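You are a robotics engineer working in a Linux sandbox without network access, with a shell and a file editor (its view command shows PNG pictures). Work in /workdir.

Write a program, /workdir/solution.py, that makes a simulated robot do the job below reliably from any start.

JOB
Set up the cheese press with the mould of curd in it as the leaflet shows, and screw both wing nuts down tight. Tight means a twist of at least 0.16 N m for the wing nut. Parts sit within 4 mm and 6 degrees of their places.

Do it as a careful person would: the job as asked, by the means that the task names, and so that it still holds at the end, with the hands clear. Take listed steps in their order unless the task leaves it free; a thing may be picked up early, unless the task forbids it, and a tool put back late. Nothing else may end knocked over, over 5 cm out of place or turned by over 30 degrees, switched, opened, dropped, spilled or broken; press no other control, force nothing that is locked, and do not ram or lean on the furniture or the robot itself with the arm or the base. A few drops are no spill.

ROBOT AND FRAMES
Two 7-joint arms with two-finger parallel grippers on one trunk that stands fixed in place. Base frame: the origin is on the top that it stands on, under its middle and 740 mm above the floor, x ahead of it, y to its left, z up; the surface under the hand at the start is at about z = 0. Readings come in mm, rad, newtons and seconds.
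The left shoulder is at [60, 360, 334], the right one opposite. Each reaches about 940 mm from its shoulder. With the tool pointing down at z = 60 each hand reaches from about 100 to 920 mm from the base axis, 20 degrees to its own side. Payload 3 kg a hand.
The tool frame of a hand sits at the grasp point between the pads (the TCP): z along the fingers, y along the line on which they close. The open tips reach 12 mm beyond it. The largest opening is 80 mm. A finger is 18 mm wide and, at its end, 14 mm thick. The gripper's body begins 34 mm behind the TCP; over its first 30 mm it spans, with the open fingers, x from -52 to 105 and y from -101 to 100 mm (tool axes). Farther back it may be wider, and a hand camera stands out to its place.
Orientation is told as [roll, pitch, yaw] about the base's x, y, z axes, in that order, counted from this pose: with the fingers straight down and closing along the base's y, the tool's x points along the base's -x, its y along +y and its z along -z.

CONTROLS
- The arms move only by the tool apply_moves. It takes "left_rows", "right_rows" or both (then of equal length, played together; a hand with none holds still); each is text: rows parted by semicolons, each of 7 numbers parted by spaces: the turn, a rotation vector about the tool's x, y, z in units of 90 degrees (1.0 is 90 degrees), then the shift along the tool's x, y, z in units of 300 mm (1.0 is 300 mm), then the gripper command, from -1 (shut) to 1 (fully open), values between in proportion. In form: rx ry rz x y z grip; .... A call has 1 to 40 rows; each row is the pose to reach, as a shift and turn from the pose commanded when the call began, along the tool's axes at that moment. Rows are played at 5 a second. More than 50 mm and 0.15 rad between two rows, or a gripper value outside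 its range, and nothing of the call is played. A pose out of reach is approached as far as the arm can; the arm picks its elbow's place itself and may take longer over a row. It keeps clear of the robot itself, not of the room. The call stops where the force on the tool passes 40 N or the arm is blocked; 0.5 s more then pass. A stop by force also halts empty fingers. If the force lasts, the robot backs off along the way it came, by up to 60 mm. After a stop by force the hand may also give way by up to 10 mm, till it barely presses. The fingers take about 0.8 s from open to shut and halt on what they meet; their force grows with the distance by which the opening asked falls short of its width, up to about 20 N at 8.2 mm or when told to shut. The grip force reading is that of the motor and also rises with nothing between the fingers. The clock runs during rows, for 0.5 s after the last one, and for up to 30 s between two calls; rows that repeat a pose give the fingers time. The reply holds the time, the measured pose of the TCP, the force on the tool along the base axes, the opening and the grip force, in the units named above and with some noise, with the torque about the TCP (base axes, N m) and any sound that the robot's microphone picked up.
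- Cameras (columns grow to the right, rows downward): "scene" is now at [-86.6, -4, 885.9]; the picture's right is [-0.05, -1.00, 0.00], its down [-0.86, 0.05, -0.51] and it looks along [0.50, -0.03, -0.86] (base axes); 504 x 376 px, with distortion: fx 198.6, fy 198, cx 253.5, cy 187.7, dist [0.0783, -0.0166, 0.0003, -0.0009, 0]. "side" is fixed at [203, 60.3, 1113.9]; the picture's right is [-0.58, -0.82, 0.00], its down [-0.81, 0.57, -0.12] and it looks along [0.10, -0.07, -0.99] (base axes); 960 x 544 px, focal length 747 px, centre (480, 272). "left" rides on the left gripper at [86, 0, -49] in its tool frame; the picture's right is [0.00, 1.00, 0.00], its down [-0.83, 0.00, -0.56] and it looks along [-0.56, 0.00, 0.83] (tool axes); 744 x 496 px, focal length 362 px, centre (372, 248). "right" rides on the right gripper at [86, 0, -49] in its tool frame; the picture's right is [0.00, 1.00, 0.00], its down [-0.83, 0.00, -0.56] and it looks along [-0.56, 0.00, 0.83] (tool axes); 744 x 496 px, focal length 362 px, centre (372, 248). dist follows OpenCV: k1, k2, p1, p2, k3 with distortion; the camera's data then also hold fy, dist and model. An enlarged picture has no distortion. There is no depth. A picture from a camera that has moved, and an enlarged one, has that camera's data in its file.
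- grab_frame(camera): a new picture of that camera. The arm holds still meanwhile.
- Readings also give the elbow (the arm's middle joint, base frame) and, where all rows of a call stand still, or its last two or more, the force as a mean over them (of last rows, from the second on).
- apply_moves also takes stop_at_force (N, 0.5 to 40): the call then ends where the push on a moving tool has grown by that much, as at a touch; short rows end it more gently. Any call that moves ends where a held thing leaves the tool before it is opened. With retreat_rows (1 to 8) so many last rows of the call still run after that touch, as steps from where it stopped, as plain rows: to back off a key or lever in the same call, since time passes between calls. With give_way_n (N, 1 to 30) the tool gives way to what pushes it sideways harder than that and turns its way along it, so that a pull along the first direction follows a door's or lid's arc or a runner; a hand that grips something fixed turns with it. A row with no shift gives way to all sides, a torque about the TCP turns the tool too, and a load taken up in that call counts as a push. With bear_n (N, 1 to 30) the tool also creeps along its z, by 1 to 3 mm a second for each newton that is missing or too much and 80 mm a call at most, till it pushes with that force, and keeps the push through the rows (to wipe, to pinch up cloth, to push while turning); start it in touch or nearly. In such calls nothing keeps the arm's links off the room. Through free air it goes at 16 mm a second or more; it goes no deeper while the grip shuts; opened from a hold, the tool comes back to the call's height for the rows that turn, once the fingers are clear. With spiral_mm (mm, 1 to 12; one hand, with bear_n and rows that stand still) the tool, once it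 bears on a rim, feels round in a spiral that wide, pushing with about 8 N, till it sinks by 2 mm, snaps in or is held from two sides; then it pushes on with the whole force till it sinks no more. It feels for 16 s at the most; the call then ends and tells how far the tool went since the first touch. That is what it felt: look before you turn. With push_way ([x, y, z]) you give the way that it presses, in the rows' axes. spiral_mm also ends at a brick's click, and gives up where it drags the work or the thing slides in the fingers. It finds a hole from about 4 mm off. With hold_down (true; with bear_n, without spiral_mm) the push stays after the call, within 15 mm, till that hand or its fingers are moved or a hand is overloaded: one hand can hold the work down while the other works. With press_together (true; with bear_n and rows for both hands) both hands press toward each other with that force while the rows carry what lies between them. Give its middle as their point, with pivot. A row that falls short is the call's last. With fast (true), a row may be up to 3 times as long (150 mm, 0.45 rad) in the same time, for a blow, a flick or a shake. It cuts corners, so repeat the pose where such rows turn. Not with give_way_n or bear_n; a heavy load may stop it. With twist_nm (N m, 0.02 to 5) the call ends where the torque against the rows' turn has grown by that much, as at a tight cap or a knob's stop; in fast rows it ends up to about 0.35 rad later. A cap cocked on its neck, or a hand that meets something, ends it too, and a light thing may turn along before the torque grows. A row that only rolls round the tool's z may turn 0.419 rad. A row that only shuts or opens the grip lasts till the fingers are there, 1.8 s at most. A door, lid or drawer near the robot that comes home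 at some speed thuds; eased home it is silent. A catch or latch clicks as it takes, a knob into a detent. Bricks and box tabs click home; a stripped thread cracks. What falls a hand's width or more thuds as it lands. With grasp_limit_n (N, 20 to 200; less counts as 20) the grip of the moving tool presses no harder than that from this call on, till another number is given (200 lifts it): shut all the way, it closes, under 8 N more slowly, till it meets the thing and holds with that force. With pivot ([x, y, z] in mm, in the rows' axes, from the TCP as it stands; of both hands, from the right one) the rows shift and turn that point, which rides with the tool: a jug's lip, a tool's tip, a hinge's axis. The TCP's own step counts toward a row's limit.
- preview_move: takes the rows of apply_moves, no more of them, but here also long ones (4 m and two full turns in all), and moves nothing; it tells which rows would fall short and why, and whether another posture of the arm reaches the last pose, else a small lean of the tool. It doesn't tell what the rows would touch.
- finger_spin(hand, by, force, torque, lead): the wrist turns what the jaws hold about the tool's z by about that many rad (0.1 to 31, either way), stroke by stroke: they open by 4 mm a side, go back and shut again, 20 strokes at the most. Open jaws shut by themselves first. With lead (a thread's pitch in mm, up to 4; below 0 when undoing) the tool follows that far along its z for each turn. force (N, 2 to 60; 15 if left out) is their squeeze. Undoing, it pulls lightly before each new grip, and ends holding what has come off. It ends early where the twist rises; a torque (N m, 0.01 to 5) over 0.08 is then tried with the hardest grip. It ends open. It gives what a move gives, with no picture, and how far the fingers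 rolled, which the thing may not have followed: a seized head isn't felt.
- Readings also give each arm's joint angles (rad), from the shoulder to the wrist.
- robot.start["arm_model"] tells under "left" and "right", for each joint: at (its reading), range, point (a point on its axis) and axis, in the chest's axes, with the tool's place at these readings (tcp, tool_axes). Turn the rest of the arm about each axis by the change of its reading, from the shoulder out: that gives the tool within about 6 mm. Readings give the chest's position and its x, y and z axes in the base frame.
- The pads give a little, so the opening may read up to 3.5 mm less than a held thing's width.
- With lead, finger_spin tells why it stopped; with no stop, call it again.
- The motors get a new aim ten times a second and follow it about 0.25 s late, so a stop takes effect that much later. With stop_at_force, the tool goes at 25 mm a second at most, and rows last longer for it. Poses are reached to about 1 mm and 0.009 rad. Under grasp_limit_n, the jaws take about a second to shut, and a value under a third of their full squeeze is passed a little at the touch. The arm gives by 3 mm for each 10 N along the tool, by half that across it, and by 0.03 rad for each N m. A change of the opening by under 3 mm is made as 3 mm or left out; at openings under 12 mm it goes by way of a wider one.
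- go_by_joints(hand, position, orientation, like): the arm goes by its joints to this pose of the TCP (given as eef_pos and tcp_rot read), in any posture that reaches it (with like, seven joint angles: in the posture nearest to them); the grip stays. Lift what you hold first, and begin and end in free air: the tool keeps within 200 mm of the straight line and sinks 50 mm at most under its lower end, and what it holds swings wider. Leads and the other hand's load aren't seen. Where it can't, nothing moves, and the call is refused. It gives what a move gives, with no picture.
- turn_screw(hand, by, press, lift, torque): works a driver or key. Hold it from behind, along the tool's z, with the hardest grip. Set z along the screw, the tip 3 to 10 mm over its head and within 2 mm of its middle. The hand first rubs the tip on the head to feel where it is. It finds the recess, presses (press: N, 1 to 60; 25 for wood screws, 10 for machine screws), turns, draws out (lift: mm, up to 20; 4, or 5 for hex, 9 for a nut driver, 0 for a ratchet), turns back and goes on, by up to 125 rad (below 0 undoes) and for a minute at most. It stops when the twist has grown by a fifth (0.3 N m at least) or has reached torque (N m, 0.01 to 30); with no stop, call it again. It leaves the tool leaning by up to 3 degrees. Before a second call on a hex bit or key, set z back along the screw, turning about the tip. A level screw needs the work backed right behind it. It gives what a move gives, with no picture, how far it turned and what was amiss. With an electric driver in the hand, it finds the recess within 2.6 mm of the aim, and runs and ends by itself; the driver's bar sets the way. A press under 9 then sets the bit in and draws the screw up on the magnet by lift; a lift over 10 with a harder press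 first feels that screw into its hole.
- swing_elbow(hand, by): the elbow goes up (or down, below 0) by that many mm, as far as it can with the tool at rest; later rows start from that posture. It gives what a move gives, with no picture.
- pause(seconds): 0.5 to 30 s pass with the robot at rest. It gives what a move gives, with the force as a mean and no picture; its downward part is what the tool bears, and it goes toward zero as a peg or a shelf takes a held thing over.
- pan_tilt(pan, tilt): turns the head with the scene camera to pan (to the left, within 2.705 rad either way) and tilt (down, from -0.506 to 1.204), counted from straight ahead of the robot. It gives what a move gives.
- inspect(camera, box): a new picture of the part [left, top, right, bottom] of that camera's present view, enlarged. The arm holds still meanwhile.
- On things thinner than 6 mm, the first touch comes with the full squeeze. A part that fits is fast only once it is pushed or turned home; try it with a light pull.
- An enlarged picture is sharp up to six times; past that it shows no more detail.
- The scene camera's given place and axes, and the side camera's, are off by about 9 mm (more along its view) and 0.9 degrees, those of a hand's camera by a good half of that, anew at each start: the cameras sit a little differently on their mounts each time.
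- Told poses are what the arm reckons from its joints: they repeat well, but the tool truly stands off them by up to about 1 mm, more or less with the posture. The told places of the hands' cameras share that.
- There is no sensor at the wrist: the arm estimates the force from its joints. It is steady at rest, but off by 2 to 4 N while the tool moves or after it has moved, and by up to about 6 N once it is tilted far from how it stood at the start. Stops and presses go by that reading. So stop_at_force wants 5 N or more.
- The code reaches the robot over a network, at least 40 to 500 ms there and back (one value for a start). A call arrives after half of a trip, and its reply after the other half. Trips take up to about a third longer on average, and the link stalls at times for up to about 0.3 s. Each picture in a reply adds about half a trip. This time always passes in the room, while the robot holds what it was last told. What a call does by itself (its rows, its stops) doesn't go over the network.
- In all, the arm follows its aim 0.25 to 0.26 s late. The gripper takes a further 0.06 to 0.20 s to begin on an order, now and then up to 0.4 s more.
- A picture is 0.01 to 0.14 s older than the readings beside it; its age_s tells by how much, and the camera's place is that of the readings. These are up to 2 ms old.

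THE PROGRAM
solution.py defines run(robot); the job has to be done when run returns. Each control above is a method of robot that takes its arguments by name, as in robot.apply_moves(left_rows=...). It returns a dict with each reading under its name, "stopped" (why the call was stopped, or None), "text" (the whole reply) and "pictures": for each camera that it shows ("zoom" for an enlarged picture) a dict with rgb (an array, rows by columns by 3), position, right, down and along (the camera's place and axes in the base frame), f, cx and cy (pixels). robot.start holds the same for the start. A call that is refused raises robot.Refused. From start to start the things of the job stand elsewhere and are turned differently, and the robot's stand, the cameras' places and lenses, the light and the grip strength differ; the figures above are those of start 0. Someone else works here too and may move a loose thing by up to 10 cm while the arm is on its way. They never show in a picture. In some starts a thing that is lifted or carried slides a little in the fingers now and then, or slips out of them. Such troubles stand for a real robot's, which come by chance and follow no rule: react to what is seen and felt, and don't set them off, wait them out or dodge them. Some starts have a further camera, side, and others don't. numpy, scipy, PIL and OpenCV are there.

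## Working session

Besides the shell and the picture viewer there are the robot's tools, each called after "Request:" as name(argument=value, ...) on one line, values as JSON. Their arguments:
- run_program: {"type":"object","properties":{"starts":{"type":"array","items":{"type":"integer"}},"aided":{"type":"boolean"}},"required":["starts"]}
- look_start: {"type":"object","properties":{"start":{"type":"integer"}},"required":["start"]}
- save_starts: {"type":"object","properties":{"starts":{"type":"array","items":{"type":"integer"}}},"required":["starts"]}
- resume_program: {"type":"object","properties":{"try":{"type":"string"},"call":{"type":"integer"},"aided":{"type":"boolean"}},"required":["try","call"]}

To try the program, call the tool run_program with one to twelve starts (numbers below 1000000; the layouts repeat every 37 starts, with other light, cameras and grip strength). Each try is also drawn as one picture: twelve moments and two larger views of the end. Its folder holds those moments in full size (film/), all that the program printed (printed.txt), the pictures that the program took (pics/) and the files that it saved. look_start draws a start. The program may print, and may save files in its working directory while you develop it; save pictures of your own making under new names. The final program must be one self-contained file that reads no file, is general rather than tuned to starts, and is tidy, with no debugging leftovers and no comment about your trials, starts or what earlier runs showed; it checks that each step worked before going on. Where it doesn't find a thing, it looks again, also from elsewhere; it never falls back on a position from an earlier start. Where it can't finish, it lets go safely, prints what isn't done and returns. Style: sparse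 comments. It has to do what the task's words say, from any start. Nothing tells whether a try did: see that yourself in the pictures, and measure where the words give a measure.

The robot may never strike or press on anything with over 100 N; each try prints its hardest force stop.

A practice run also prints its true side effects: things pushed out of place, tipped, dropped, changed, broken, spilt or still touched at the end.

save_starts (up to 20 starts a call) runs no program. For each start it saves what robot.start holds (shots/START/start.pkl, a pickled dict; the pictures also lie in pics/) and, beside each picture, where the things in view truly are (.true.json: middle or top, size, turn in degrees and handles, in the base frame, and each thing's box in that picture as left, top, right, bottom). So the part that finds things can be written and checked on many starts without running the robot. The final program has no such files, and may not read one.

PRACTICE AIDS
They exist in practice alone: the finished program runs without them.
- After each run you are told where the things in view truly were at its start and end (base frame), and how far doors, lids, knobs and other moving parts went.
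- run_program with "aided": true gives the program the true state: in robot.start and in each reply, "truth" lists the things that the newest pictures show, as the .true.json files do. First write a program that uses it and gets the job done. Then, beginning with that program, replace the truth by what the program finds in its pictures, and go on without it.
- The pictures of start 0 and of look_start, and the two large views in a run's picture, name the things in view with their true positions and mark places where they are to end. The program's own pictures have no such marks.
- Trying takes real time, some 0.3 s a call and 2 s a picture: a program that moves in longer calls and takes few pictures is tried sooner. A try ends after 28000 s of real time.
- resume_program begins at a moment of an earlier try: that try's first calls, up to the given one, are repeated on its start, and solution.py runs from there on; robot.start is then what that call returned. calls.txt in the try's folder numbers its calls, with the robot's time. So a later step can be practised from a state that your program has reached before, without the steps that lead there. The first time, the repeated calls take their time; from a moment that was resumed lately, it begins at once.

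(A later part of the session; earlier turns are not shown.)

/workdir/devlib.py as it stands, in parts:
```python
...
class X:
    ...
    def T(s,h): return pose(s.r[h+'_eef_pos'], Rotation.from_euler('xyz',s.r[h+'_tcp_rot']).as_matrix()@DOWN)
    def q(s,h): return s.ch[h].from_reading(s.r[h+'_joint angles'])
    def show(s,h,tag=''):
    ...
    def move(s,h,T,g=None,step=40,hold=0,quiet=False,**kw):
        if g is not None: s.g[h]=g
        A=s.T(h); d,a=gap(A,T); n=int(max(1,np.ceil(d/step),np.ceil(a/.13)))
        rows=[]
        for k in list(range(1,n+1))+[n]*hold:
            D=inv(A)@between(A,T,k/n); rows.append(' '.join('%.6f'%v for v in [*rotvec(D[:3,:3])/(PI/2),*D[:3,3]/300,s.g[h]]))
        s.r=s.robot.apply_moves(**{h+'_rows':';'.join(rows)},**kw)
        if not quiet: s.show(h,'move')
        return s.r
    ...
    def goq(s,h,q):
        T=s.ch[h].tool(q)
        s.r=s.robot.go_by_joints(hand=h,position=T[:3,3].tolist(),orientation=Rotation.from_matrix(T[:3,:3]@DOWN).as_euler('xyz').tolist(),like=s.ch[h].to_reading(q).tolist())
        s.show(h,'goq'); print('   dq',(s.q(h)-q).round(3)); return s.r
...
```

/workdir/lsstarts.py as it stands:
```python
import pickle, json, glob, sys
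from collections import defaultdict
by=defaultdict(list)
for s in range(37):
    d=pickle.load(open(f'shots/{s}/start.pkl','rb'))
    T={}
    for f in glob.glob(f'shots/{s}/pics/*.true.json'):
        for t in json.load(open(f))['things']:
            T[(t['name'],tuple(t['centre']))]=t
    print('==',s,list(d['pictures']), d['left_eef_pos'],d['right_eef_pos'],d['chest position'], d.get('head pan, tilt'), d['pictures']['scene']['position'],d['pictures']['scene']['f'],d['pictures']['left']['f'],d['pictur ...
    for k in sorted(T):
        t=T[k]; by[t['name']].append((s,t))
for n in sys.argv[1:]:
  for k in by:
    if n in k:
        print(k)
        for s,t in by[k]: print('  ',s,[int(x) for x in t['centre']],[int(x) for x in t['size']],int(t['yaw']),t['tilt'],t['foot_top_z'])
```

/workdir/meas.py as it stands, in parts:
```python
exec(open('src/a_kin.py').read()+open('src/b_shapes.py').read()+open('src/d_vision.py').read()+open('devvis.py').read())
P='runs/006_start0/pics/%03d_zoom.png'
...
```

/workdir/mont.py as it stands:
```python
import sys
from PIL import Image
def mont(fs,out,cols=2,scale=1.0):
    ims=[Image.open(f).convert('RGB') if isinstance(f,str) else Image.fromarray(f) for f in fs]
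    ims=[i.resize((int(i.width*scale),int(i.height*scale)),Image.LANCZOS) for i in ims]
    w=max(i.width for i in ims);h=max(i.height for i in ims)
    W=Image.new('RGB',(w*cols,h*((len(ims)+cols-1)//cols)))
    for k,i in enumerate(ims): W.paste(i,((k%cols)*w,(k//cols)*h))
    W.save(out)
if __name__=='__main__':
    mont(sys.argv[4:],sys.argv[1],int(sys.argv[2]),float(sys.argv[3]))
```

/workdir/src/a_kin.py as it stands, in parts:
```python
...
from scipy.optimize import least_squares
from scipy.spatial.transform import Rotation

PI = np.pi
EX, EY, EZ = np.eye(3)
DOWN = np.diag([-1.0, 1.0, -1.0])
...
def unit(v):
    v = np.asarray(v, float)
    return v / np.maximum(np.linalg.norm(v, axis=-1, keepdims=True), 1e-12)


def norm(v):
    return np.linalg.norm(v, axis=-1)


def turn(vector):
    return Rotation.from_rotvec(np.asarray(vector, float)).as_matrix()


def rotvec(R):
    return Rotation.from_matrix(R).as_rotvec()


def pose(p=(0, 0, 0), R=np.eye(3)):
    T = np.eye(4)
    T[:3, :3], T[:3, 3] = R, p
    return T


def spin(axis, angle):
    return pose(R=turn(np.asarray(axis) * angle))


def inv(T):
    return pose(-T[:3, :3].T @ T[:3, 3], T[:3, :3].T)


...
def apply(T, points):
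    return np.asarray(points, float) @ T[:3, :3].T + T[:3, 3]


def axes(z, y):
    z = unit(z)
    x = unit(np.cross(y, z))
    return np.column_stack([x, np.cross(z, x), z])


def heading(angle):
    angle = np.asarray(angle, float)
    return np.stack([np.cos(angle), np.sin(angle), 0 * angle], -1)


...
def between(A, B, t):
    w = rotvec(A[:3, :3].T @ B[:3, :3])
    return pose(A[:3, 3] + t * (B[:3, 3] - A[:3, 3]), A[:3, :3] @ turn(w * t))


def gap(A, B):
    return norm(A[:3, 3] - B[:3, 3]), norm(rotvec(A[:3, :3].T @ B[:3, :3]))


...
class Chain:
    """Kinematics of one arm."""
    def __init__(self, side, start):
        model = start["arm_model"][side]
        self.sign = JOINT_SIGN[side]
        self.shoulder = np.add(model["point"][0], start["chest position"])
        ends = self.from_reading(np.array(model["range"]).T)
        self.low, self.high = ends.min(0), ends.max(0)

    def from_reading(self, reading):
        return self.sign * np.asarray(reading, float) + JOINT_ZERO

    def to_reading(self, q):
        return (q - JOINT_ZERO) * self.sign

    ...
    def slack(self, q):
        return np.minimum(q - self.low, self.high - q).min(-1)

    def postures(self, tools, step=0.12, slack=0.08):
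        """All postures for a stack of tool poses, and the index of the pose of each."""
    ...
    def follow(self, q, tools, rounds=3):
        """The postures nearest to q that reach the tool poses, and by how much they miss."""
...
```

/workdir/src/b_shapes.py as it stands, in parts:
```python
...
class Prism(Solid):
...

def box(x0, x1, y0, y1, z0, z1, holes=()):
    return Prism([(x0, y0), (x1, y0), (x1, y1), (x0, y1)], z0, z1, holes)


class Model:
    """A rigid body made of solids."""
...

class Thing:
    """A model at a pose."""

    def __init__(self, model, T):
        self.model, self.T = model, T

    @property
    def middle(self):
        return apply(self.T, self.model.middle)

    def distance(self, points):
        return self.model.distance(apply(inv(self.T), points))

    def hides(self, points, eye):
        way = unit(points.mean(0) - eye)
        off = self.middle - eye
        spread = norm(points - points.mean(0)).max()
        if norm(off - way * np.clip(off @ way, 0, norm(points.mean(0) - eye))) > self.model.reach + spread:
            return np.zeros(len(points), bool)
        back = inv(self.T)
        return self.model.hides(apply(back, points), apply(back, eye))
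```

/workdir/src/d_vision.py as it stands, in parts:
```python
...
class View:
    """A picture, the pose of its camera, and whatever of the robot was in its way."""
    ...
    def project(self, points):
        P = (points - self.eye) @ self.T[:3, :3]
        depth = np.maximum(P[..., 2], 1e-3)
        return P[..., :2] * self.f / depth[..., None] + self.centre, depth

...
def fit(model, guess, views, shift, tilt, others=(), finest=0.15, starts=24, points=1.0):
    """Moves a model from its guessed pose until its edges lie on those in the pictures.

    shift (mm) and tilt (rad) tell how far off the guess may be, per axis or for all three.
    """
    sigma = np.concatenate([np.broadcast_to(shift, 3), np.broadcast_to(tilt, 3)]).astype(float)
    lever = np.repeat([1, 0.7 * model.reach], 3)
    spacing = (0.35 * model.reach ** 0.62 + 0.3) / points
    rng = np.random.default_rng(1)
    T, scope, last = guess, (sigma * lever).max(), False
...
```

```bash
cd /workdir
grep -h "STOP" runs/00[789]*/printed.txt | head -5; python lsstarts.py mould pusher spring follower dish frame | grep -v "^==" | awk '{printf "%s |", $0; if (NR%3==0) print ""}' | sed 's/\[[0-9]*, [0-9]*, [0-9]*\] \(-\?[0-9]* [0-9]* \[\)/\1/g; s/  */ /g; s/\.0//g' | cut -c1-200
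```

```text
STOP stopped in row 4 (left hand): the force on the tool passed its limit at 94 N (the readings are from after the stop); the commanded pose is now the measured one
STOP stopped in row 3 (left hand): the force on the tool passed its limit at 60 N (the readings are from after the stop); the commanded pose is now the measured one
STOP stopped in row 4 (left hand): the held thing left the tool; the commanded pose is now the measured one
mould of curd | 0 [472, -225, 55] -90 0 [12, 97] | 1 [472, -225, 55] -90 0 [12, 97] |
 2 [472, -225, 55] -90 0 [12, 97] | 3 [422, -275, 55] -90 0 [12, 97] | 4 [464, -223, 55] -90 0 [12, 97] |
 5 [527, -247, 55] 80 0 [12, 97] | 6 [532, -131, 55] -150 0 [12, 97] | 7 [411, -262, 55] -91 0 [12, 97] |
 8 [421, -272, 55] -90 0 [12, 97] | 9 [422, -275, 55] -90 0 [12, 97] | 10 [553, -343, 52] -96 12 [-1, 105] |
 11 [472, -425, 55] -90 0 [12, 97] | 12 [464, -374, 55] 151 0 [12, 97] | 13 [525, -374, 55] 178 0 [12, 97] |
 14 [531, -238, 55] -81 0 [12, 97] | 15 [526, -276, 55] 99 0 [12, 97] | 16 [472, -225, 55] -90 0 [12, 97] |
 17 [461, -129, 55] -90 0 [12, 97] | 18 [524, -244, 55] 36 0 [12, 97] | 19 [526, -370, 55] -112 0 [12, 97] |
 20 [523, -235, 55] -142 0 [12, 97] | 21 [553, -129, 52] -8 12 [-2, 105] | 22 [520, -132, 55] 101 0 [12, 97] |
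 23 [422, -325, 55] -90 0 [12, 97] | 24 [527, -319, 55] -21 0 [12, 97] | 25 [422, -275, 55] -90 0 [12, 97] |
 26 [460, -297, 55] -157 0 [12, 97] | 27 [379, -124, 55] 113 0 [12, 97] | 28 [561, -267, 50] 99 10 [-2, 103] |
 29 [524, -236, 55] 158 0 [12, 97] | 30 [472, -325, 55] -90 0 [12, 97] | 31 [550, -158, 51] 16 12 [-3, 105] |
 32 [422, -375, 55] -90 0 [12, 97] | 33 [549, -273, 52] 178 13 [-1, 106] | 34 [472, -325, 55] -90 0 [12, 97] |
 35 [534, -253, 55] -2 0 [12, 97] | 36 [472, -425, 55] -90 0 [12, 97] |pusher block |
 0 [442, -374, 40] 29 0 [12, 67] | 1 [313, -232, 40] 168 0 [12, 67] | 2 [359, -265, 40] -28 0 [12, 67] |
 3 [477, -417, 40] -179 0 [12, 67] | 4 [559, -355, 20] 92 90 [-8, 47] | 5 [471, -418, 20] 3 90 [-4, 43] |
 6 [566, -254, 20] -89 90 [-4, 43] | 7 [340, -450, 20] -2 90 [-4, 43] | 8 [526, -92, 20] 87 90 [-4, 43] |
 9 [419, -406, 40] -71 0 [12, 67] | 10 [488, -457, 40] 86 0 [12, 67] | 11 [345, -424, 40] -1 0 [12, 67] |
 12 [318, -519, 40] -177 0 [12, 67] | 13 [509, -559, 20] -180 90 [-8, 47] | 14 [527, -369, 40] 62 0 [12, 67] |
 15 [570, -474, 20] 38 90 [-8, 47] | 16 [312, -413, 20] 1 90 [-4, 43] | 17 [503, -278, 40] 172 0 [12, 67] |
 18 [505, -371, 40] -150 0 [12, 67] | 19 [435, -519, 20] -3 90 [-8, 47] | 20 [375, -256, 40] 177 0 [12, 67] |
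 21 [519, -449, 40] -4 0 [12, 67] | 22 [576, -245, 20] 90 90 [-8, 48] | 23 [273, -479, 40] -161 0 [12, 67] |
 24 [514, -467, 20] 174 90 [-8, 47] | 25 [529, -398, 20] 90 90 [-4, 43] | 26 [354, -259, 40] 12 0 [12, 67] |
 27 [345, -309, 20] -1 90 [-8, 47] | 28 [360, -140, 40] 106 0 [12, 67] | 29 [473, -367, 40] -63 0 [12, 67] |
 30 [384, -479, 40] 135 0 [12, 67] | 31 [513, -283, 40] 127 0 [12, 67] | 32 [330, -576, 20] 176 90 [-5, 45] |
 33 [512, -425, 40] -19 0 [12, 67] | 34 [574, -490, 20] 85 90 [-7, 48] | 35 [531, -377, 40] -128 0 [12, 67] |
 36 [523, -547, 40] -165 0 [12, 67] |pressure spring | 0 [194, 180, 16] -24 0 [0, 32] |
 0 [336, 449, 28] -32 0 [12, 44] | 1 [197, 439, 10] -94 90 [-3, 22] | 1 [325, 430, 28] -90 0 [12, 44] |
 2 [286, 455, 28] 77 0 [12, 44] | 2 [325, 430, 28] -90 0 [12, 44] | 3 [120, 105, 16] 19 0 [0, 32] |
 3 [310, 440, 10] -1 90 [-3, 22] | 4 [208, 462, 16] 69 0 [0, 32] | 4 [315, 453, 28] 123 0 [12, 44] |
 5 [177, 228, 16] 88 0 [0, 32] | 5 [376, 456, 28] -72 0 [12, 44] | 6 [193, 282, 10] -91 90 [0, 19] |
 6 [309, 587, 10] -1 90 [-3, 22] | 7 [119, 238, 16] -82 0 [0, 32] | 7 [272, 395, 28] -91 0 [12, 44] |
 8 [189, 408, 28] 19 0 [12, 44] | 8 [271, 382, 28] -90 0 [12, 44] | 9 [111, 163, 16] -164 0 [0, 32] |
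 9 [265, 433, 10] 180 90 [-4, 23] | 10 [197, 43, 16] -28 0 [0, 32] | 10 [325, 330, 28] -90 0 [12, 44] |
 11 [187, -62, 16] -82 0 [0, 32] | 11 [325, 230, 28] -90 0 [12, 44] | 12 [146, 198, 16] 79 0 [0, 32] |
 12 [275, 280, 28] -90 0 [12, 44] | 13 [191, 315, 16] -25 0 [0, 32] | 13 [325, 280, 28] -90 0 [12, 44] |
 14 [178, 331, 16] 122 0 [0, 32] | 14 [343, 487, 10] 0 90 [0, 19] | 15 [184, 340, 16] -124 0 [0, 32] |
 15 [334, 403, 28] 141 0 [12, 44] | 16 [177, 415, 16] 126 0 [0, 32] | 16 [325, 430, 28] -90 0 [12, 44] |
 17 [177, 407, 16] -54 0 [0, 32] | 17 [317, 389, 28] -10 0 [12, 44] | 18 [179, 308, 16] -122 0 [0, 32] |
 18 [369, 444, 28] 52 0 [12, 44] | 19 [182, 327, 16] -9 0 [0, 32] | 19 [325, 330, 28] -90 0 [12, 44] |
 20 [182, 390, 16] -2 0 [0, 32] | 20 [369, 487, 10] -1 90 [-3, 22] | 21 [163, 219, 16] 7 0 [0, 32] |
 21 [325, 330, 28] -90 0 [12, 44] | 22 [187, 409, 16] 112 0 [0, 32] | 22 [373, 570, 16] 7 0 [0, 32] |
 23 [148, 279, 16] -161 0 [0, 32] | 23 [314, 353, 28] -66 0 [12, 44] | 24 [209, 135, 16] 5 0 [0, 32] |
 24 [366, 408, 28] 147 0 [12, 44] | 25 [116, 191, 16] 68 0 [0, 32] | 25 [267, 401, 28] 153 0 [12, 44] |
 26 [143, 428, 16] -88 0 [0, 32] | 26 [281, 372, 28] 149 0 [12, 44] | 27 [198, 527, 16] -17 0 [0, 32] |
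 27 [344, 544, 28] 82 0 [12, 44] | 28 [272, 542, 28] 101 0 [12, 44] | 28 [314, 551, 28] 29 0 [12, 44] |
 29 [166, 398, 16] 59 0 [0, 32] | 29 [306, 449, 28] -116 0 [12, 44] | 30 [172, 332, 16] 148 0 [0, 32] |
 30 [306, 339, 28] 125 0 [12, 44] | 31 [182, 266, 16] 46 0 [0, 32] | 31 [365, 530, 28] -130 0 [12, 44] |
 32 [159, 292, 16] -30 0 [0, 32] | 32 [303, 336, 10] 180 90 [-3, 22] | 33 [162, 280, 16] 103 0 [0, 32] |
 33 [325, 380, 28] -90 0 [12, 44] | 34 [165, 239, 16] 75 0 [0, 32] | 34 [466, 343, 28] -4 0 [12, 44] |
 35 [198, 141, 16] -18 0 [0, 32] | 35 [368, 439, 28] 11 0 [12, 44] | 36 [202, -40, 16] 147 0 [0, 32] |
 36 [371, 250, 28] -58 0 [12, 44] |round follower | 0 [285, -220, 26] -90 0 [12, 40] |
 1 [187, -173, 20] -143 9 [-3, 44] | 2 [184, -147, 20] 74 8 [-2, 42] | 3 [128, -217, 14] -75 0 [0, 28] |
 4 [277, -217, 26] -90 0 [12, 40] | 5 [180, -175, 20] -178 8 [0, 40] | 6 [179, -58, 14] 130 0 [0, 28] |
 7 [224, -254, 26] -91 0 [12, 40] | 8 [234, -268, 26] -90 0 [12, 40] | 9 [235, -270, 26] -90 0 [12, 40] |
 10 [285, -320, 26] -90 0 [12, 40] | 11 [162, -507, 14] 104 0 [0, 28] | 12 [113, -479, 14] -167 0 [0, 28] |
 13 [186, -354, 20] -15 9 [-2, 43] | 14 [181, -230, 20] 84 8 [-1, 41] | 15 [206, -278, 22] 159 11 [-3, 48] |
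 16 [212, -218, 23] -76 13 [-3, 49] | 17 [157, -127, 14] -119 0 [0, 28] | 18 [184, -165, 20] -4 9 [-1, 42] |
 19 [285, -320, 26] -90 0 [12, 40] | 20 [187, -178, 20] -1 9 [0, 41] | 21 [264, -322, 26] -62 0 [12, 40] |
 22 [175, -59, 14] -180 0 [0, 28] | 23 [235, -320, 26] -90 0 [12, 40] | 24 [263, -272, 26] -113 0 [12, 40] |
 25 [235, -270, 26] -90 0 [12, 40] | 26 [230, -289, 26] -90 0 [12, 40] | 27 [161, -213, 14] -9 0 [0, 28] |
 28 [162, -220, 14] 45 0 [0, 28] | 29 [210, -235, 23] -110 13 [-3, 50] | 30 [302, -330, 26] -116 0 [12, 40] |
 31 [197, -149, 22] 25 11 [-3, 47] | 32 [235, -370, 26] -90 0 [12, 40] | 33 [177, -223, 14] 77 0 [0, 28] |
 34 [285, -320, 26] -90 0 [12, 40] | 35 [171, -205, 14] -109 0 [0, 28] | 36 [285, -420, 26] -90 0 [12, 40] |
whey dish | 0 [305, 325, 24] -90 0 [12, 36] | 1 [305, 325, 24] -90 0 [12, 36] |
 2 [305, 325, 24] -90 0 [12, 36] | 3 [255, 275, 24] -90 0 [12, 36] | 4 [299, 328, 24] -90 0 [12, 36] |
 5 [305, 325, 24] -90 0 [12, 36] | 6 [194, 556, 20] -165 7 [-2, 42] | 7 [251, 290, 24] -91 0 [12, 36] |
 8 [252, 277, 24] -90 0 [12, 36] | 9 [255, 275, 24] -90 0 [12, 36] | 10 [184, 231, 19] 165 7 [-2, 41] |
 11 [169, 205, 18] 35 6 [-3, 40] | 12 [255, 175, 24] -90 0 [12, 36] | 13 [166, 192, 18] 50 6 [-3, 39] |
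 14 [305, 325, 24] -90 0 [12, 36] | 15 [305, 275, 24] -90 0 [12, 36] | 16 [305, 325, 24] -90 0 [12, 36] |
 17 [167, 527, 19] -57 7 [-3, 41] | 18 [300, 316, 24] -90 0 [12, 36] | 19 [305, 225, 24] -90 0 [12, 36] |
 20 [305, 325, 24] -90 0 [12, 36] | 21 [305, 225, 24] -90 0 [12, 36] | 22 [185, 555, 19] -62 7 [-3, 42] |
 23 [255, 225, 24] -90 0 [12, 36] | 24 [305, 275, 24] -90 0 [12, 36] | 25 [255, 275, 24] -90 0 [12, 36] |
 26 [248, 256, 24] -90 0 [12, 36] | 27 [305, 425, 24] -90 0 [12, 36] | 28 [305, 425, 24] -90 0 [12, 36] |
 29 [305, 325, 24] -90 0 [12, 36] | 30 [305, 225, 24] -90 0 [12, 36] | 31 [202, 479, 22] -22 9 [-4, 48] |
 32 [255, 175, 24] -90 0 [12, 36] | 33 [211, 395, 22] -108 9 [-3, 47] | 34 [305, 225, 24] -90 0 [12, 36] |
 35 [305, 325, 24] -90 0 [12, 36] | 36 [205, 210, 21] -153 8 [-4, 46] |cheese press frame |
 0 [318, 40, 135] -90 0 [12, 257] | 1 [318, 53, 135] 1 0 [12, 257] | 2 [313, 67, 135] -5 0 [12, 257] |
 3 [268, -10, 135] -90 0 [12, 257] | 4 [304, 72, 133] 178 1 [8, 258] | 5 [307, 1, 135] -11 0 [12, 257] |
 6 [318, 140, 135] -90 0 [12, 257] | 7 [260, 5, 135] -91 0 [12, 257] | 8 [266, -8, 135] -90 0 [12, 257] |
 9 [262, -30, 135] -22 0 [12, 257] | 10 [318, -60, 135] -90 0 [12, 257] | 11 [313, -188, 133] 0 1 [9, 257] |
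 12 [268, -110, 135] -90 0 [12, 257] | 13 [318, -110, 135] -90 0 [12, 257] | 14 [318, 40, 135] -90 0 [12, 257] |
 15 [318, -10, 135] -90 0 [12, 257] | 16 [318, 40, 135] -90 0 [12, 257] | 17 [305, 135, 135] -90 0 [12, 257] |
 18 [314, 31, 135] -90 0 [12, 257] | 19 [303, -19, 133] 9 1 [8, 258] | 20 [318, 40, 135] -90 0 [12, 257] |
 21 [318, -60, 135] -90 0 [12, 257] | 22 [318, 140, 135] -90 0 [12, 257] | 23 [268, -60, 135] -90 0 [12, 257] |
 24 [310, -37, 135] 171 0 [12, 257] | 25 [268, -10, 135] -90 0 [12, 257] | 26 [262, -29, 135] -90 0 [12, 257] |
 27 [318, 140, 135] -90 0 [12, 257] | 28 [318, 140, 135] -90 0 [12, 257] | 29 [318, 40, 135] -90 0 [12, 257] |
 30 [318, -60, 135] -90 0 [12, 257] | 31 [311, 126, 135] -89 0 [12, 257] | 32 [269, -142, 135] 13 0 [12, 257] |
 33 [318, -10, 135] -90 0 [12, 257] | 34 [318, -60, 135] -90 0 [12, 257] | 35 [318, 40, 135] -90 0 [12, 257] |
 36 [318, -160, 135] -90 0 [12, 257] |
```

```bash
cd /workdir && python mont.py v/a.png 6 0.33 $(for i in $(seq 0 35); do echo shots/$i/pics/000_side.png; done)
```

```text
(no output)
```

View /workdir/v/a.png

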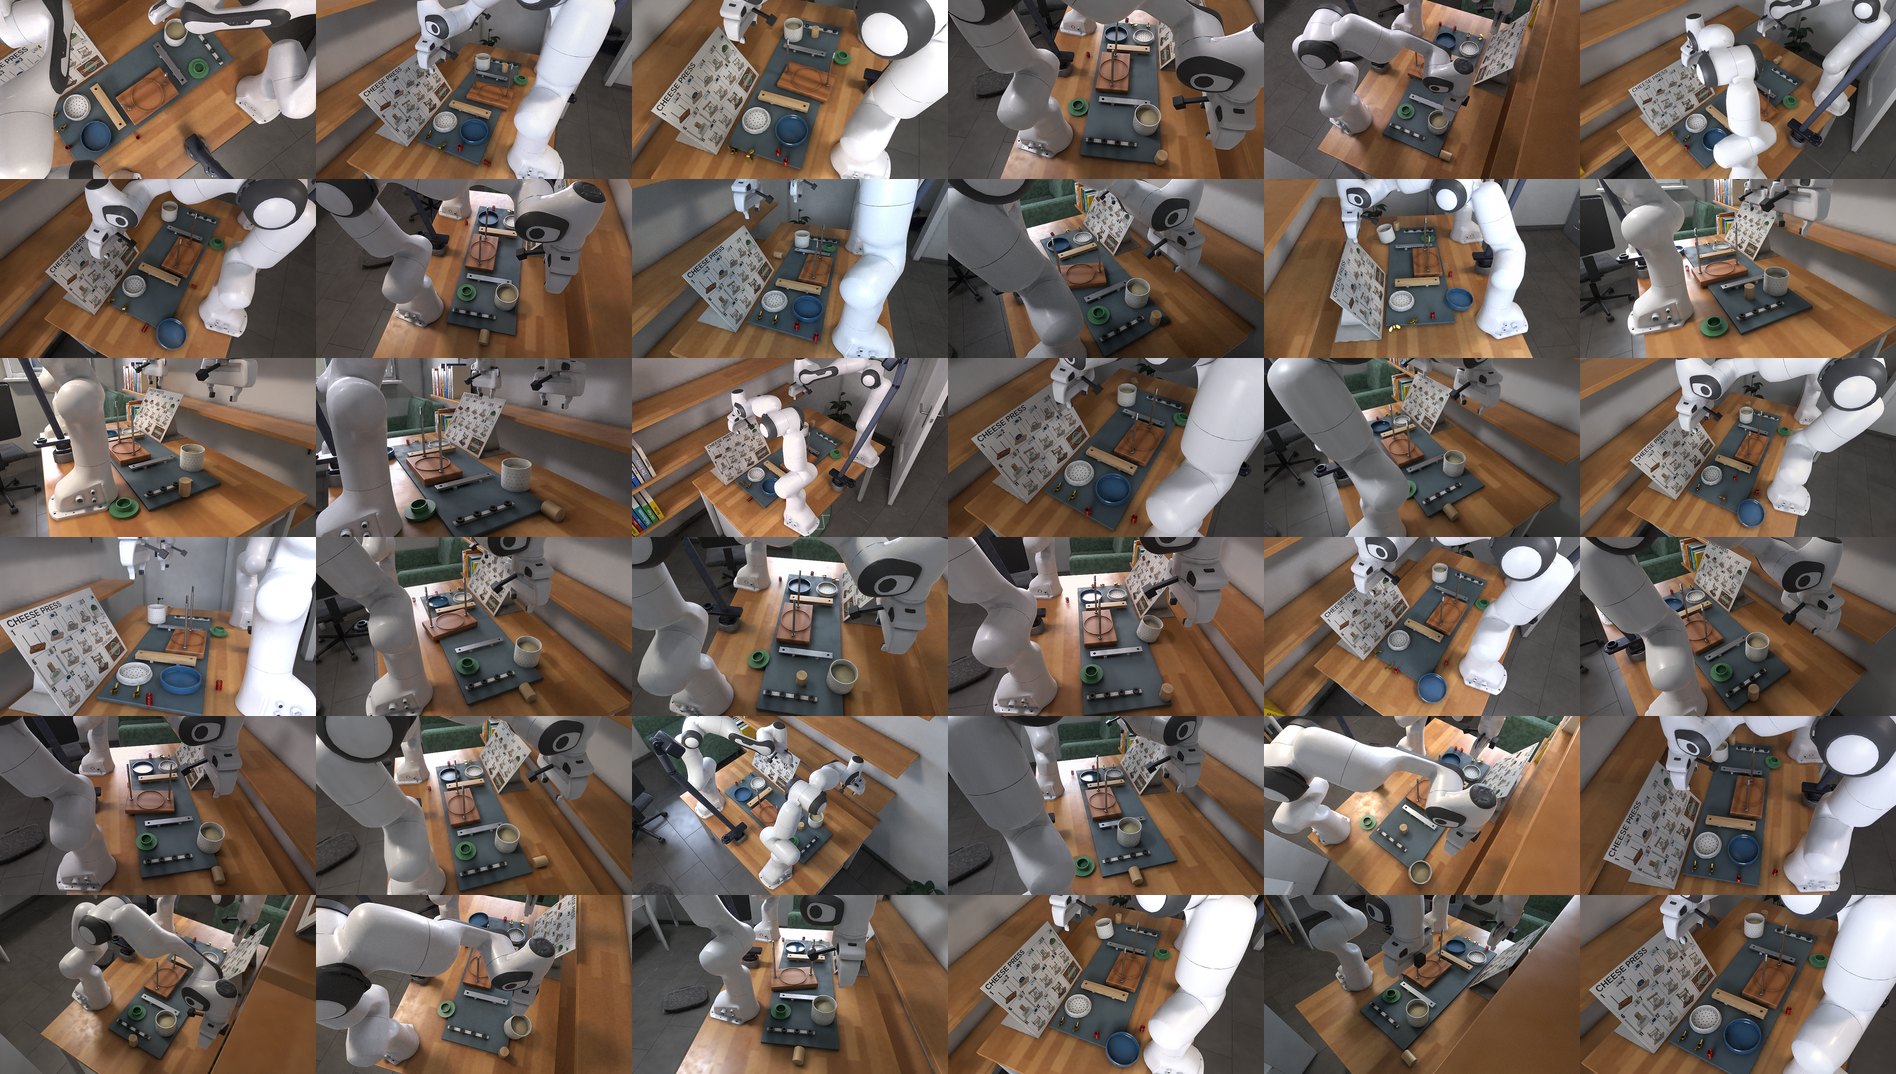

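```bash
cd /workdir && python - <<'E'
s=open('src/b_shapes.py').read()
i=s.index('class Thing:')
s=s[:i]+'''class Thing:
    """A model at a pose."""

    def __init__(self, model, T=np.eye(4)):
        self.model, self.T, self.back = model, T, inv(T)
        self.middle = apply(T, model.middle)
        corners = apply(T, model.corners)
        self.low, self.high = corners.min(0), corners.max(0)

    def distance(self, points):
        return self.model.distance(apply(self.back, points))

    def hides(self, points, eye):
        sight, off = points.mean(0) - eye, self.middle - eye
        nearest = unit(sight) * np.clip(off @ unit(sight), 0, norm(sight))
        if norm(off - nearest) > self.model.reach + norm(points - points.mean(0)).max():
            return np.zeros(len(points), bool)
        return self.model.hides(apply(self.back, points), apply(self.back, eye))


class Balls:
    """A body made of spheres."""

    def __init__(self, centres, radii):
        self.centres, self.radii = centres, radii
        self.low, self.high = (centres - radii[:, None]).min(0), (centres + radii[:, None]).max(0)

    def distance(self, points):
        return (cdist(points, self.centres) - self.radii).min(1)

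    def hides(self, points, eye):
        way, off = unit(eye - points), self.centres - eye
        ahead = -way @ off.T
        return ((ahead > 0) & (ahead < norm(points - eye)[:, None])
                & ((off ** 2).sum(1) - ahead ** 2 < self.radii ** 2)).any(1)


def clearance(obstacles, centres, radii, enough=40):
    """The least gap between any obstacle and each set of spheres."""
    points = centres.reshape(-1, 3)
    radii = np.broadcast_to(radii, centres.shape[:-1]).ravel()
    gaps = np.full(len(points), float(enough))
    low, high = (points - (radii + enough)[:, None]).T, (points + (radii + enough)[:, None]).T
    for thing in obstacles:
        near = np.arange(len(points))
        for k in (2, 1, 0):
            near = near[(low[k, near] < thing.high[k]) & (high[k, near] > thing.low[k])]
        if len(near):
            gaps[near] = np.minimum(gaps[near], thing.distance(points[near]) - radii[near])
    return gaps.reshape(centres.shape[:-1]).min(-1)
'''
s=s.replace('''def box(x0, x1''','''class Coil(Cylinder):
    """A coil spring: a tube to the touch, a wound wire to the eye."""

    def __init__(self, radius, wire, height, turns):
        super().__init__(radius + wire, 0, height, radius - wire)
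        t = np.linspace(0, 1, 36 * int(turns))
        self.wire = wire
        self.line = heading(2 * PI * turns * t) * radius + np.outer(wire + (height - 2 * wire) * t, EZ)
        self.core = Balls(self.line, np.full(len(t), 0.85 * wire))

    def pierced(self, points, eye):
        return self.core.hides(points, eye) * 1.0

    def edges(self, eye, spacing):
        skip = max(int(spacing / norm(self.line[1] - self.line[0])), 1)
        P, D = self.line[::skip], unit(np.gradient(self.line, axis=0))[::skip]
        side = unit(np.cross(D, P - eye)) * self.wire
        return np.vstack([P + side, P - side]), np.vstack([D, D])


def box(x0, x1''')
open('src/b_shapes.py','w').write(s)
s=open('src/a_kin.py').read()
s=s.replace("from scipy.spatial.transform","from scipy.sparse.csgraph import dijkstra\nfrom scipy.spatial.distance import cdist\nfrom scipy.spatial.transform")
s=s.replace('''def axes(z, y):''','''def spread(poses, points):
    """Points carried by each of a stack of poses."""
    return points @ poses[..., :3, :3].swapaxes(-1, -2) + poses[..., None, :3, 3]


def axes(z, y):''')
open('src/a_kin.py','w').write(s)
E
cat > src/e_arm.py <<'E'


# ---------------------------------------------------------- the robot's body

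# Spheres (x, y, z, radius) that cover each link, in its own frame.
LINK_BALLS = [np.array(balls, float) for balls in (
    [(0, 0, -170, 62), (0, 0, -110, 62), (0, -30, -50, 66), (0, -70, 0, 62), (0, 0, 0, 62)],
    [(0, 0, 70, 62), (0, -50, 35, 66), (0, -110, 0, 66), (0, -170, 0, 64)],
    [(0, 0, -100, 62), (20, 10, -55, 64), (82, 55, 0, 58), (50, 35, -25, 64), (82, 10, 0, 58)],
    [(0, 0, 55, 58), (-40, 35, 30, 64), (-82, 75, 0, 64), (-82, 115, 0, 62)],
    [(0, 0, -225, 62), (0, 30, -185, 58), (0, 65, -135, 42), (0, 85, -90, 38), (0, 92, -45, 42),
     (0, 80, 0, 52), (0, 35, 0, 52)],
    [(0, 0, 10, 52), (45, 10, 5, 52), (88, 35, 0, 50), (88, -15, 0, 50)])]
LINK_RADII = np.concatenate(LINK_BALLS)[:, 3]
SHOULDER_BALLS = len(LINK_BALLS[0]) + len(LINK_BALLS[1])
FOREARM_BALLS = len(LINK_BALLS[4]) + len(LINK_BALLS[5])

HAND_BALLS = np.array(
    [(0, y, -54, 21) for y in np.linspace(-82, 82, 13)]
    + [(0, y, -80, 25) for y in np.linspace(-78, 78, 7)]
    + [(x, y, z, 8) for x in (-44, -32) for y in (-7, 7) for z in (-44, -55, -66)]
    + [(90, 0, -56, 20), (72, 0, -68, 10), (58, 0, -74, 10), (44, 0, -80, 10), (30, 0, -85, 10)]
    + [(0, 0, -95, 36), (0, 0, -127, 52), (0, 0, -160, 52)]
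    + [(0, s * y, -117, r) for s in (1, -1) for y, r in ((45, 26), (62, 24))], float)
TIP_POINTS = np.array([p for p in itertools.product(
    np.linspace(-9, 9, 5), np.linspace(0, 14, 4), np.linspace(-6, 12, 5))
    if abs(p[0]) == 9 or p[1] in (0, 14) or p[2] == 12])
FINGER_BALLS = np.array([(0, 12, -13, 9), (0, 16, -22, 10), (0, 17, -32, 10)], float)
HAND_MARGIN, TIP_MARGIN, LINK_MARGIN, TRAVEL_MARGIN = 2, 1.2, 10, 22
JOINT_WEIGHTS = np.array([1.2, 1.2, 0.8, 1, 0.5, 0.5, 0.3])


def hand_balls(opening, fine=True):
    tip = np.column_stack([TIP_POINTS, np.full(len(TIP_POINTS), TIP_MARGIN)]) if fine else [(0, 7, 3, 15)]
    finger = np.vstack([tip, FINGER_BALLS]) + (0, opening / 2, 0, 0)
    return np.vstack([HAND_BALLS + (0, 0, 0, HAND_MARGIN), finger, finger * (1, -1, 1, 1)])


def hand_clearance(obstacles, poses, opening):
    balls = hand_balls(opening)
    return clearance(obstacles, spread(poses, balls[:, :3]), balls[:, 3], 8)


def fingers(opening):
    h = opening / 2
    outlines = [[(h - 0.5, -8), (h + 16, -8), (h + 15, 13), (h - 0.5, 13)],
                [(h + 1, -6), (h + 8, -45), (h + 32, -45), (h + 28, -20), (h + 16, -6)]]
    sideways = pose(R=np.column_stack([EY, EZ, EX]))
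    return Model([Prism(outline, -10, 10, frame=spin(EZ, angle) @ sideways)
                  for outline in outlines for angle in (0, PI)])


def camera_pose(picture):
    R = np.column_stack([picture["right"], picture["down"], picture["along"]])
    return pose(picture["position"], Rotation.from_matrix(R).as_matrix())


class Setback(Exception):
    """A step went wrong in a way that another attempt may mend."""


class Arm:
    """One arm with its gripper and camera."""

    def __init__(self, room, side):
        self.room, self.side, self.robot = room, side, room.robot
        self.chain = Chain(side, self.robot.start)
        self.aim, self.jaws, self.held = self.T, 80.0, None
        self.told_mount = inv(self.T) @ camera_pose(self.robot.start["pictures"][side])
        self.mount = self.told_mount
        self.rng = np.random.default_rng(0)

    def reading(self, name):
        return np.array(self.room.readings[f"{self.side}_{name}"])

    @property
    def T(self):
        return pose(self.reading("eef_pos"), Rotation.from_euler("xyz", self.reading("tcp_rot")).as_matrix() @ DOWN)

    @property
    def q(self):
        return self.chain.from_reading(self.reading("joint angles"))

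    @property
    def opening(self):
        return float(self.reading("opening"))

    @property
    def other(self):
        return next(arm for arm in self.room.arms if arm is not self)

    # Checks

    def link_centres(self, frames):
        return np.concatenate([spread(T, balls[:, :3]) for T, balls in zip(frames, LINK_BALLS)], -2)

    def body(self, q=None):
        frames, hand = self.chain.frames(self.q if q is None else q), hand_balls(80, False)
        return Balls(np.vstack([self.link_centres(frames), apply(frames[7], hand[:, :3])]),
                     np.concatenate([LINK_RADII, hand[:, 3]]))

    def clearance(self, q, obstacles, riders=None):
        """The gap that the links, and any spheres that ride on the tool, keep at each posture."""
        frames = self.chain.frames(q)
        centres, radii = self.link_centres(frames), LINK_RADII + LINK_MARGIN
        hand = HAND_BALLS[::2] if riders is None else riders
        outer = np.concatenate([centres[..., -FOREARM_BALLS:, :], spread(frames[7], hand[:, :3])], -2)
        sizes = np.concatenate([radii[-FOREARM_BALLS:], hand[:, 3] + 5])
        own = (norm(outer[..., None, :] - centres[..., None, :SHOULDER_BALLS, :])
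               - sizes[:, None] - LINK_RADII[:SHOULDER_BALLS]).min((-1, -2))
        if riders is not None:
            centres = np.concatenate([centres, outer[..., FOREARM_BALLS:, :]], -2)
            radii = np.concatenate([radii, hand[:, 3]])
        return np.minimum(own, clearance(obstacles, centres[..., SHOULDER_BALLS:, :], radii[SHOULDER_BALLS:]))

    def riders(self):
        balls = hand_balls(self.opening, False)
        if self.held is None:
            return balls
        cover = self.held.model.cover
        return np.vstack([balls, np.column_stack([apply(self.held.T, cover[:, :3]), cover[:, 3]])])

    def trace(self, q, poses, obstacles):
        """Follows tool poses (..., steps, 4, 4) from postures q: the end postures and the room to spare."""
        room = np.full(len(q), np.inf)
        q = q.copy()
        for k in range(poses.shape[-3]):
            live = np.flatnonzero(room > 0)
            if len(live):
                step = poses[k] if poses.ndim == 3 else poses[live, k]
                new, miss = self.chain.follow(q[live], step)
                smooth = (miss < 1) & (abs(new - q[live]).max(1) < 0.6)
                spare = np.minimum(self.clearance(new, obstacles), (self.chain.slack(new) - 0.1) * 150)
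                room[live], q[live] = np.minimum(room[live], np.where(smooth, spare, -1)), new
        return q, room

    def can_follow(self, poses, obstacles):
        return self.trace(self.q[None], np.array(in_steps(self.aim, poses, 35, 0.15)), obstacles)[1][0] > 0

    def best_leg(self, legs, costs, obstacles):
        """The cheapest of some straight approaches that the arm can follow: cost, index, first posture."""
        best = (np.inf, None, None)
        order = np.argsort(costs)
        for batch in (order[k:k + 16] for k in range(0, len(order), 16)):
            if costs[batch[0]] > best[0] - 0.7:
                break
            q, index = self.chain.postures(legs[batch, -1], 0.09, 0.11)
            if not len(q):
                continue
            q, room = self.trace(q, legs[batch[index], ::-1], obstacles)
            cost = (costs[batch[index]] + 0.25 * norm((q - self.home) * JOINT_WEIGHTS)
                    + 0.1 * norm((q - self.q) * JOINT_WEIGHTS) + np.maximum(25 - room, 0) / 25)
            cost[room <= 0] = np.inf
            k = np.argmin(cost)
            if cost[k] < best[0]:
                best = (cost[k], batch[index[k]], q[k])
        return best

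    home = np.array([0, -0.3, 0, -2.2, 0, 2.0, 0])

    def route(self, goal, obstacles):
        """Postures between which the arm can go straight by its joints, from here to the goal."""
        riders, chain = self.riders(), self.chain
        ends = np.array([self.q, goal])
        tools = chain.tool(ends)
        ups = tools[:, 2, :3]
        level = self.held is not None and self.held.model.stays_level

        def gaps(q):
            room = self.clearance(q, obstacles, riders)
            if level:
                room[(chain.tool(q)[:, 2, :3] @ ups.T).max(1) < np.cos(0.4)] = -np.inf
            return room

        end_gaps = gaps(ends)

        def is_free(q):
            needed = end_gaps - 2 + 40 * cdist(q * JOINT_WEIGHTS, ends * JOINT_WEIGHTS)
            return gaps(q) >= np.minimum(needed.min(1), TRAVEL_MARGIN)

        def edge_is_free(a, b):
            return is_free(np.linspace(a, b, int(norm((a - b) * JOINT_WEIGHTS) / 0.03) + 2)).all()

        if edge_is_free(*ends):
            return [goal]
        lifted = [ends]
        for _ in range(4):
            tools = tools + pose((0, 0, 50)) - np.eye(4)
            lifted.append(np.clip(chain.follow(lifted[-1], tools)[0], chain.low + 0.1, chain.high - 0.1))
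        nodes = np.vstack(lifted)
        for scatter in (0.3, 0.6, 1.0):
            mix = self.rng.uniform(size=(120, 1))
            more = lifted[3][0] * mix + lifted[3][1] * (1 - mix) + self.rng.normal(size=(120, 7)) * scatter
            if level:
                for _ in range(3):
                    T = chain.tool(more)
                    T[:, :3, :3] = turn(np.cross(T[:, :3, :3] @ ups[0], EZ)) @ T[:, :3, :3]
                    more = chain.follow(more, T, 2)[0]
            nodes = np.vstack([nodes, more[chain.slack(more) > 0.1]])
            nodes = np.vstack([ends, nodes[2:][is_free(nodes[2:])]])
            lengths = cdist(nodes * JOINT_WEIGHTS, nodes * JOINT_WEIGHTS) + 0.4
            passed = set()
            for _ in range(150):
                before = dijkstra(lengths, indices=1, return_predecessors=True)[1]
                if before[0] < 0:
                    break
                path = [0]
                while path[-1] != 1:
                    path.append(before[path[-1]])
                for a, b in zip(path, path[1:]):
                    if (a, b) not in passed and not edge_is_free(nodes[a], nodes[b]):
                        lengths[a, b] = lengths[b, a] = 0
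                        break
                    passed.add((a, b))
                else:
                    return list(nodes[path[1:]])
        raise Setback(f"no free way for the {self.side} arm")

    # Motions

    def call(self, control, **arguments):
        try:
            reply = getattr(self.robot, control)(**arguments)
        except self.robot.Refused as refusal:
            raise Setback(f"{control} was refused: {refusal}")
        self.room.readings = {**self.room.readings, **reply}
        stop = reply.get("stopped")
        if stop:
            self.aim = self.T
            if "left the tool" in stop:
                raise Setback("the part slipped out of the fingers")
        return stop

    def play(self, steps, jaws=None, **options):
        """Plays tool poses as rows and tells why they were stopped, if they were."""
        jaws = [self.jaws] * len(steps) if jaws is None else jaws
        for k in range(0, len(steps), 40):
            rows = []
            for T, opening in zip(steps[k:k + 40], jaws[k:k + 40]):
                D = inv(self.aim) @ T
                row = [*rotvec(D[:3, :3]) / (PI / 2), *D[:3, 3] / 300, np.clip(opening / 40 - 1, -1, 1)]
                rows.append(" ".join(f"{value:.6f}" for value in row))
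            stop = self.call("apply_moves", **{f"{self.side}_rows": ";".join(rows)}, **options)
            self.jaws = opening
            if stop:
                return stop
            self.aim = T
            if gap(self.T, T)[0] > 6 and "bear_n" not in options:
                self.aim = self.T
                return "it fell short"
        return None

    def feel(self, *poses, speed=25, force=7):
        """Moves until the tool touches something, and tells whether it did."""
        stop = self.play(in_steps(self.aim, poses, speed / 5, 0.05), stop_at_force=force)
        if stop and "force" not in stop:
            raise Setback(f"the {self.side} arm stopped: {stop}")
        return stop is not None

    def move(self, *poses, speed=70):
        stop = self.play(in_steps(self.aim, poses, speed / 5, 0.1))
        if stop:
            raise Setback(f"the {self.side} arm stopped: {stop}")

    def grip(self, opening):
        self.play([self.aim], [opening])

    def travel(self, goal, obstacles):
        for via in self.route(goal, obstacles):
            parts = int(norm((via - self.q) * JOINT_WEIGHTS) / 1.0) + 1
            for q in np.linspace(self.q, via, parts + 1)[1:]:
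                T = self.chain.tool(q)
                angles = Rotation.from_matrix(T[:3, :3] @ DOWN).as_euler("xyz")
                stop = self.call("go_by_joints", hand=self.side, position=T[:3, 3].tolist(),
                                 orientation=angles.tolist(), like=self.chain.to_reading(q).tolist())
                if stop or abs(self.q - q).max() > 0.35:
                    self.aim = self.T
                    raise Setback(f"the {self.side} arm left its way: {stop}")
                self.aim = T

    def look(self, around=None):
        """A picture from the hand's camera, enlarged to take in the given points."""
        picture = self.robot.start["pictures"][self.side]
        whole = View(picture, self.T @ self.mount)
        width = whole.size[0]
        if around is not None:
            uv = np.clip(whole.project(around)[0], 0, whole.size)
            width *= np.clip((np.ptp(uv, axis=0) / whole.size).max(), 1 / 5, 1)
        if width > 0.8 * whole.size[0]:
            picture = self.robot.grab_frame(camera=self.side)["pictures"][self.side]
        else:
            size = whole.size * width / whole.size[0]
            corner = np.clip((uv.min(0) + uv.max(0) - size) / 2, 0, whole.size - size)
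            picture = self.robot.inspect(camera=self.side, box=np.rint([*corner, *corner + size]).tolist())
            picture = picture["pictures"]["zoom"]
        tool = self.T if width <= 0.8 * whole.size[0] else camera_pose(picture) @ inv(self.told_mount)
        return picture, tool


def in_steps(start, poses, shift, angle):
    steps = []
    for end in poses:
        far, wide = gap(start, end)
        count = int(max(far / shift, wide / angle)) + 1
        steps += [between(start, end, k / count) for k in range(1, count + 1)]
        start = end
    return steps
E
cat runs/006_start0/pics/004_left.json; echo; cat runs/006_start0/pics/005_zoom.json; echo;  cat runs/006_start0/pics/007_zoom.json; echo; cat runs/006_start0/pics/008_zoom.json; echo; cat runs/006_start0/pics/000_left.json
```

```text
{"position": [329.8, 380.4, 298.7], "right": [0.0051, 0.9995, -0.0313], "down": [0.9736, 0.0022, 0.2283], "along": [0.2282, -0.0316, -0.9731], "f": 361.7, "cx": 372.0, "cy": 248.0, "age_s": 0.029}
{"position": [329.8, 380.5, 298.8], "right": [0.005, 0.9995, -0.0315], "down": [0.9735, 0.0023, 0.2285], "along": [0.2284, -0.0317, -0.9731], "f": 1165.1, "cx": 554.0, "cy": -8.1, "age_s": 0.042}
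{"position": [329.9, 380.6, 298.8], "right": [0.0049, 0.9995, -0.0316], "down": [0.9735, 0.0025, 0.2288], "along": [0.2287, -0.0318, -0.973], "f": 975.1, "cx": 547.2, "cy": 571.5, "age_s": 0.032}
{"position": [329.9, 380.6, 298.9], "right": [0.0048, 0.9995, -0.0317], "down": [0.9734, 0.0026, 0.229], "along": [0.2289, -0.0319, -0.973], "f": 2161.7, "cx": -46.3, "cy": 59.8, "age_s": 0.046}
{"position": [568.6, 174.3, 408.3], "right": [0.0014, 1.0, 0.0006], "down": [0.8263, -0.0015, 0.5632], "along": [0.5632, -0.0003, -0.8263], "f": 361.7, "cx": 372.0, "cy": 248.0, "age_s": 0.04}
```

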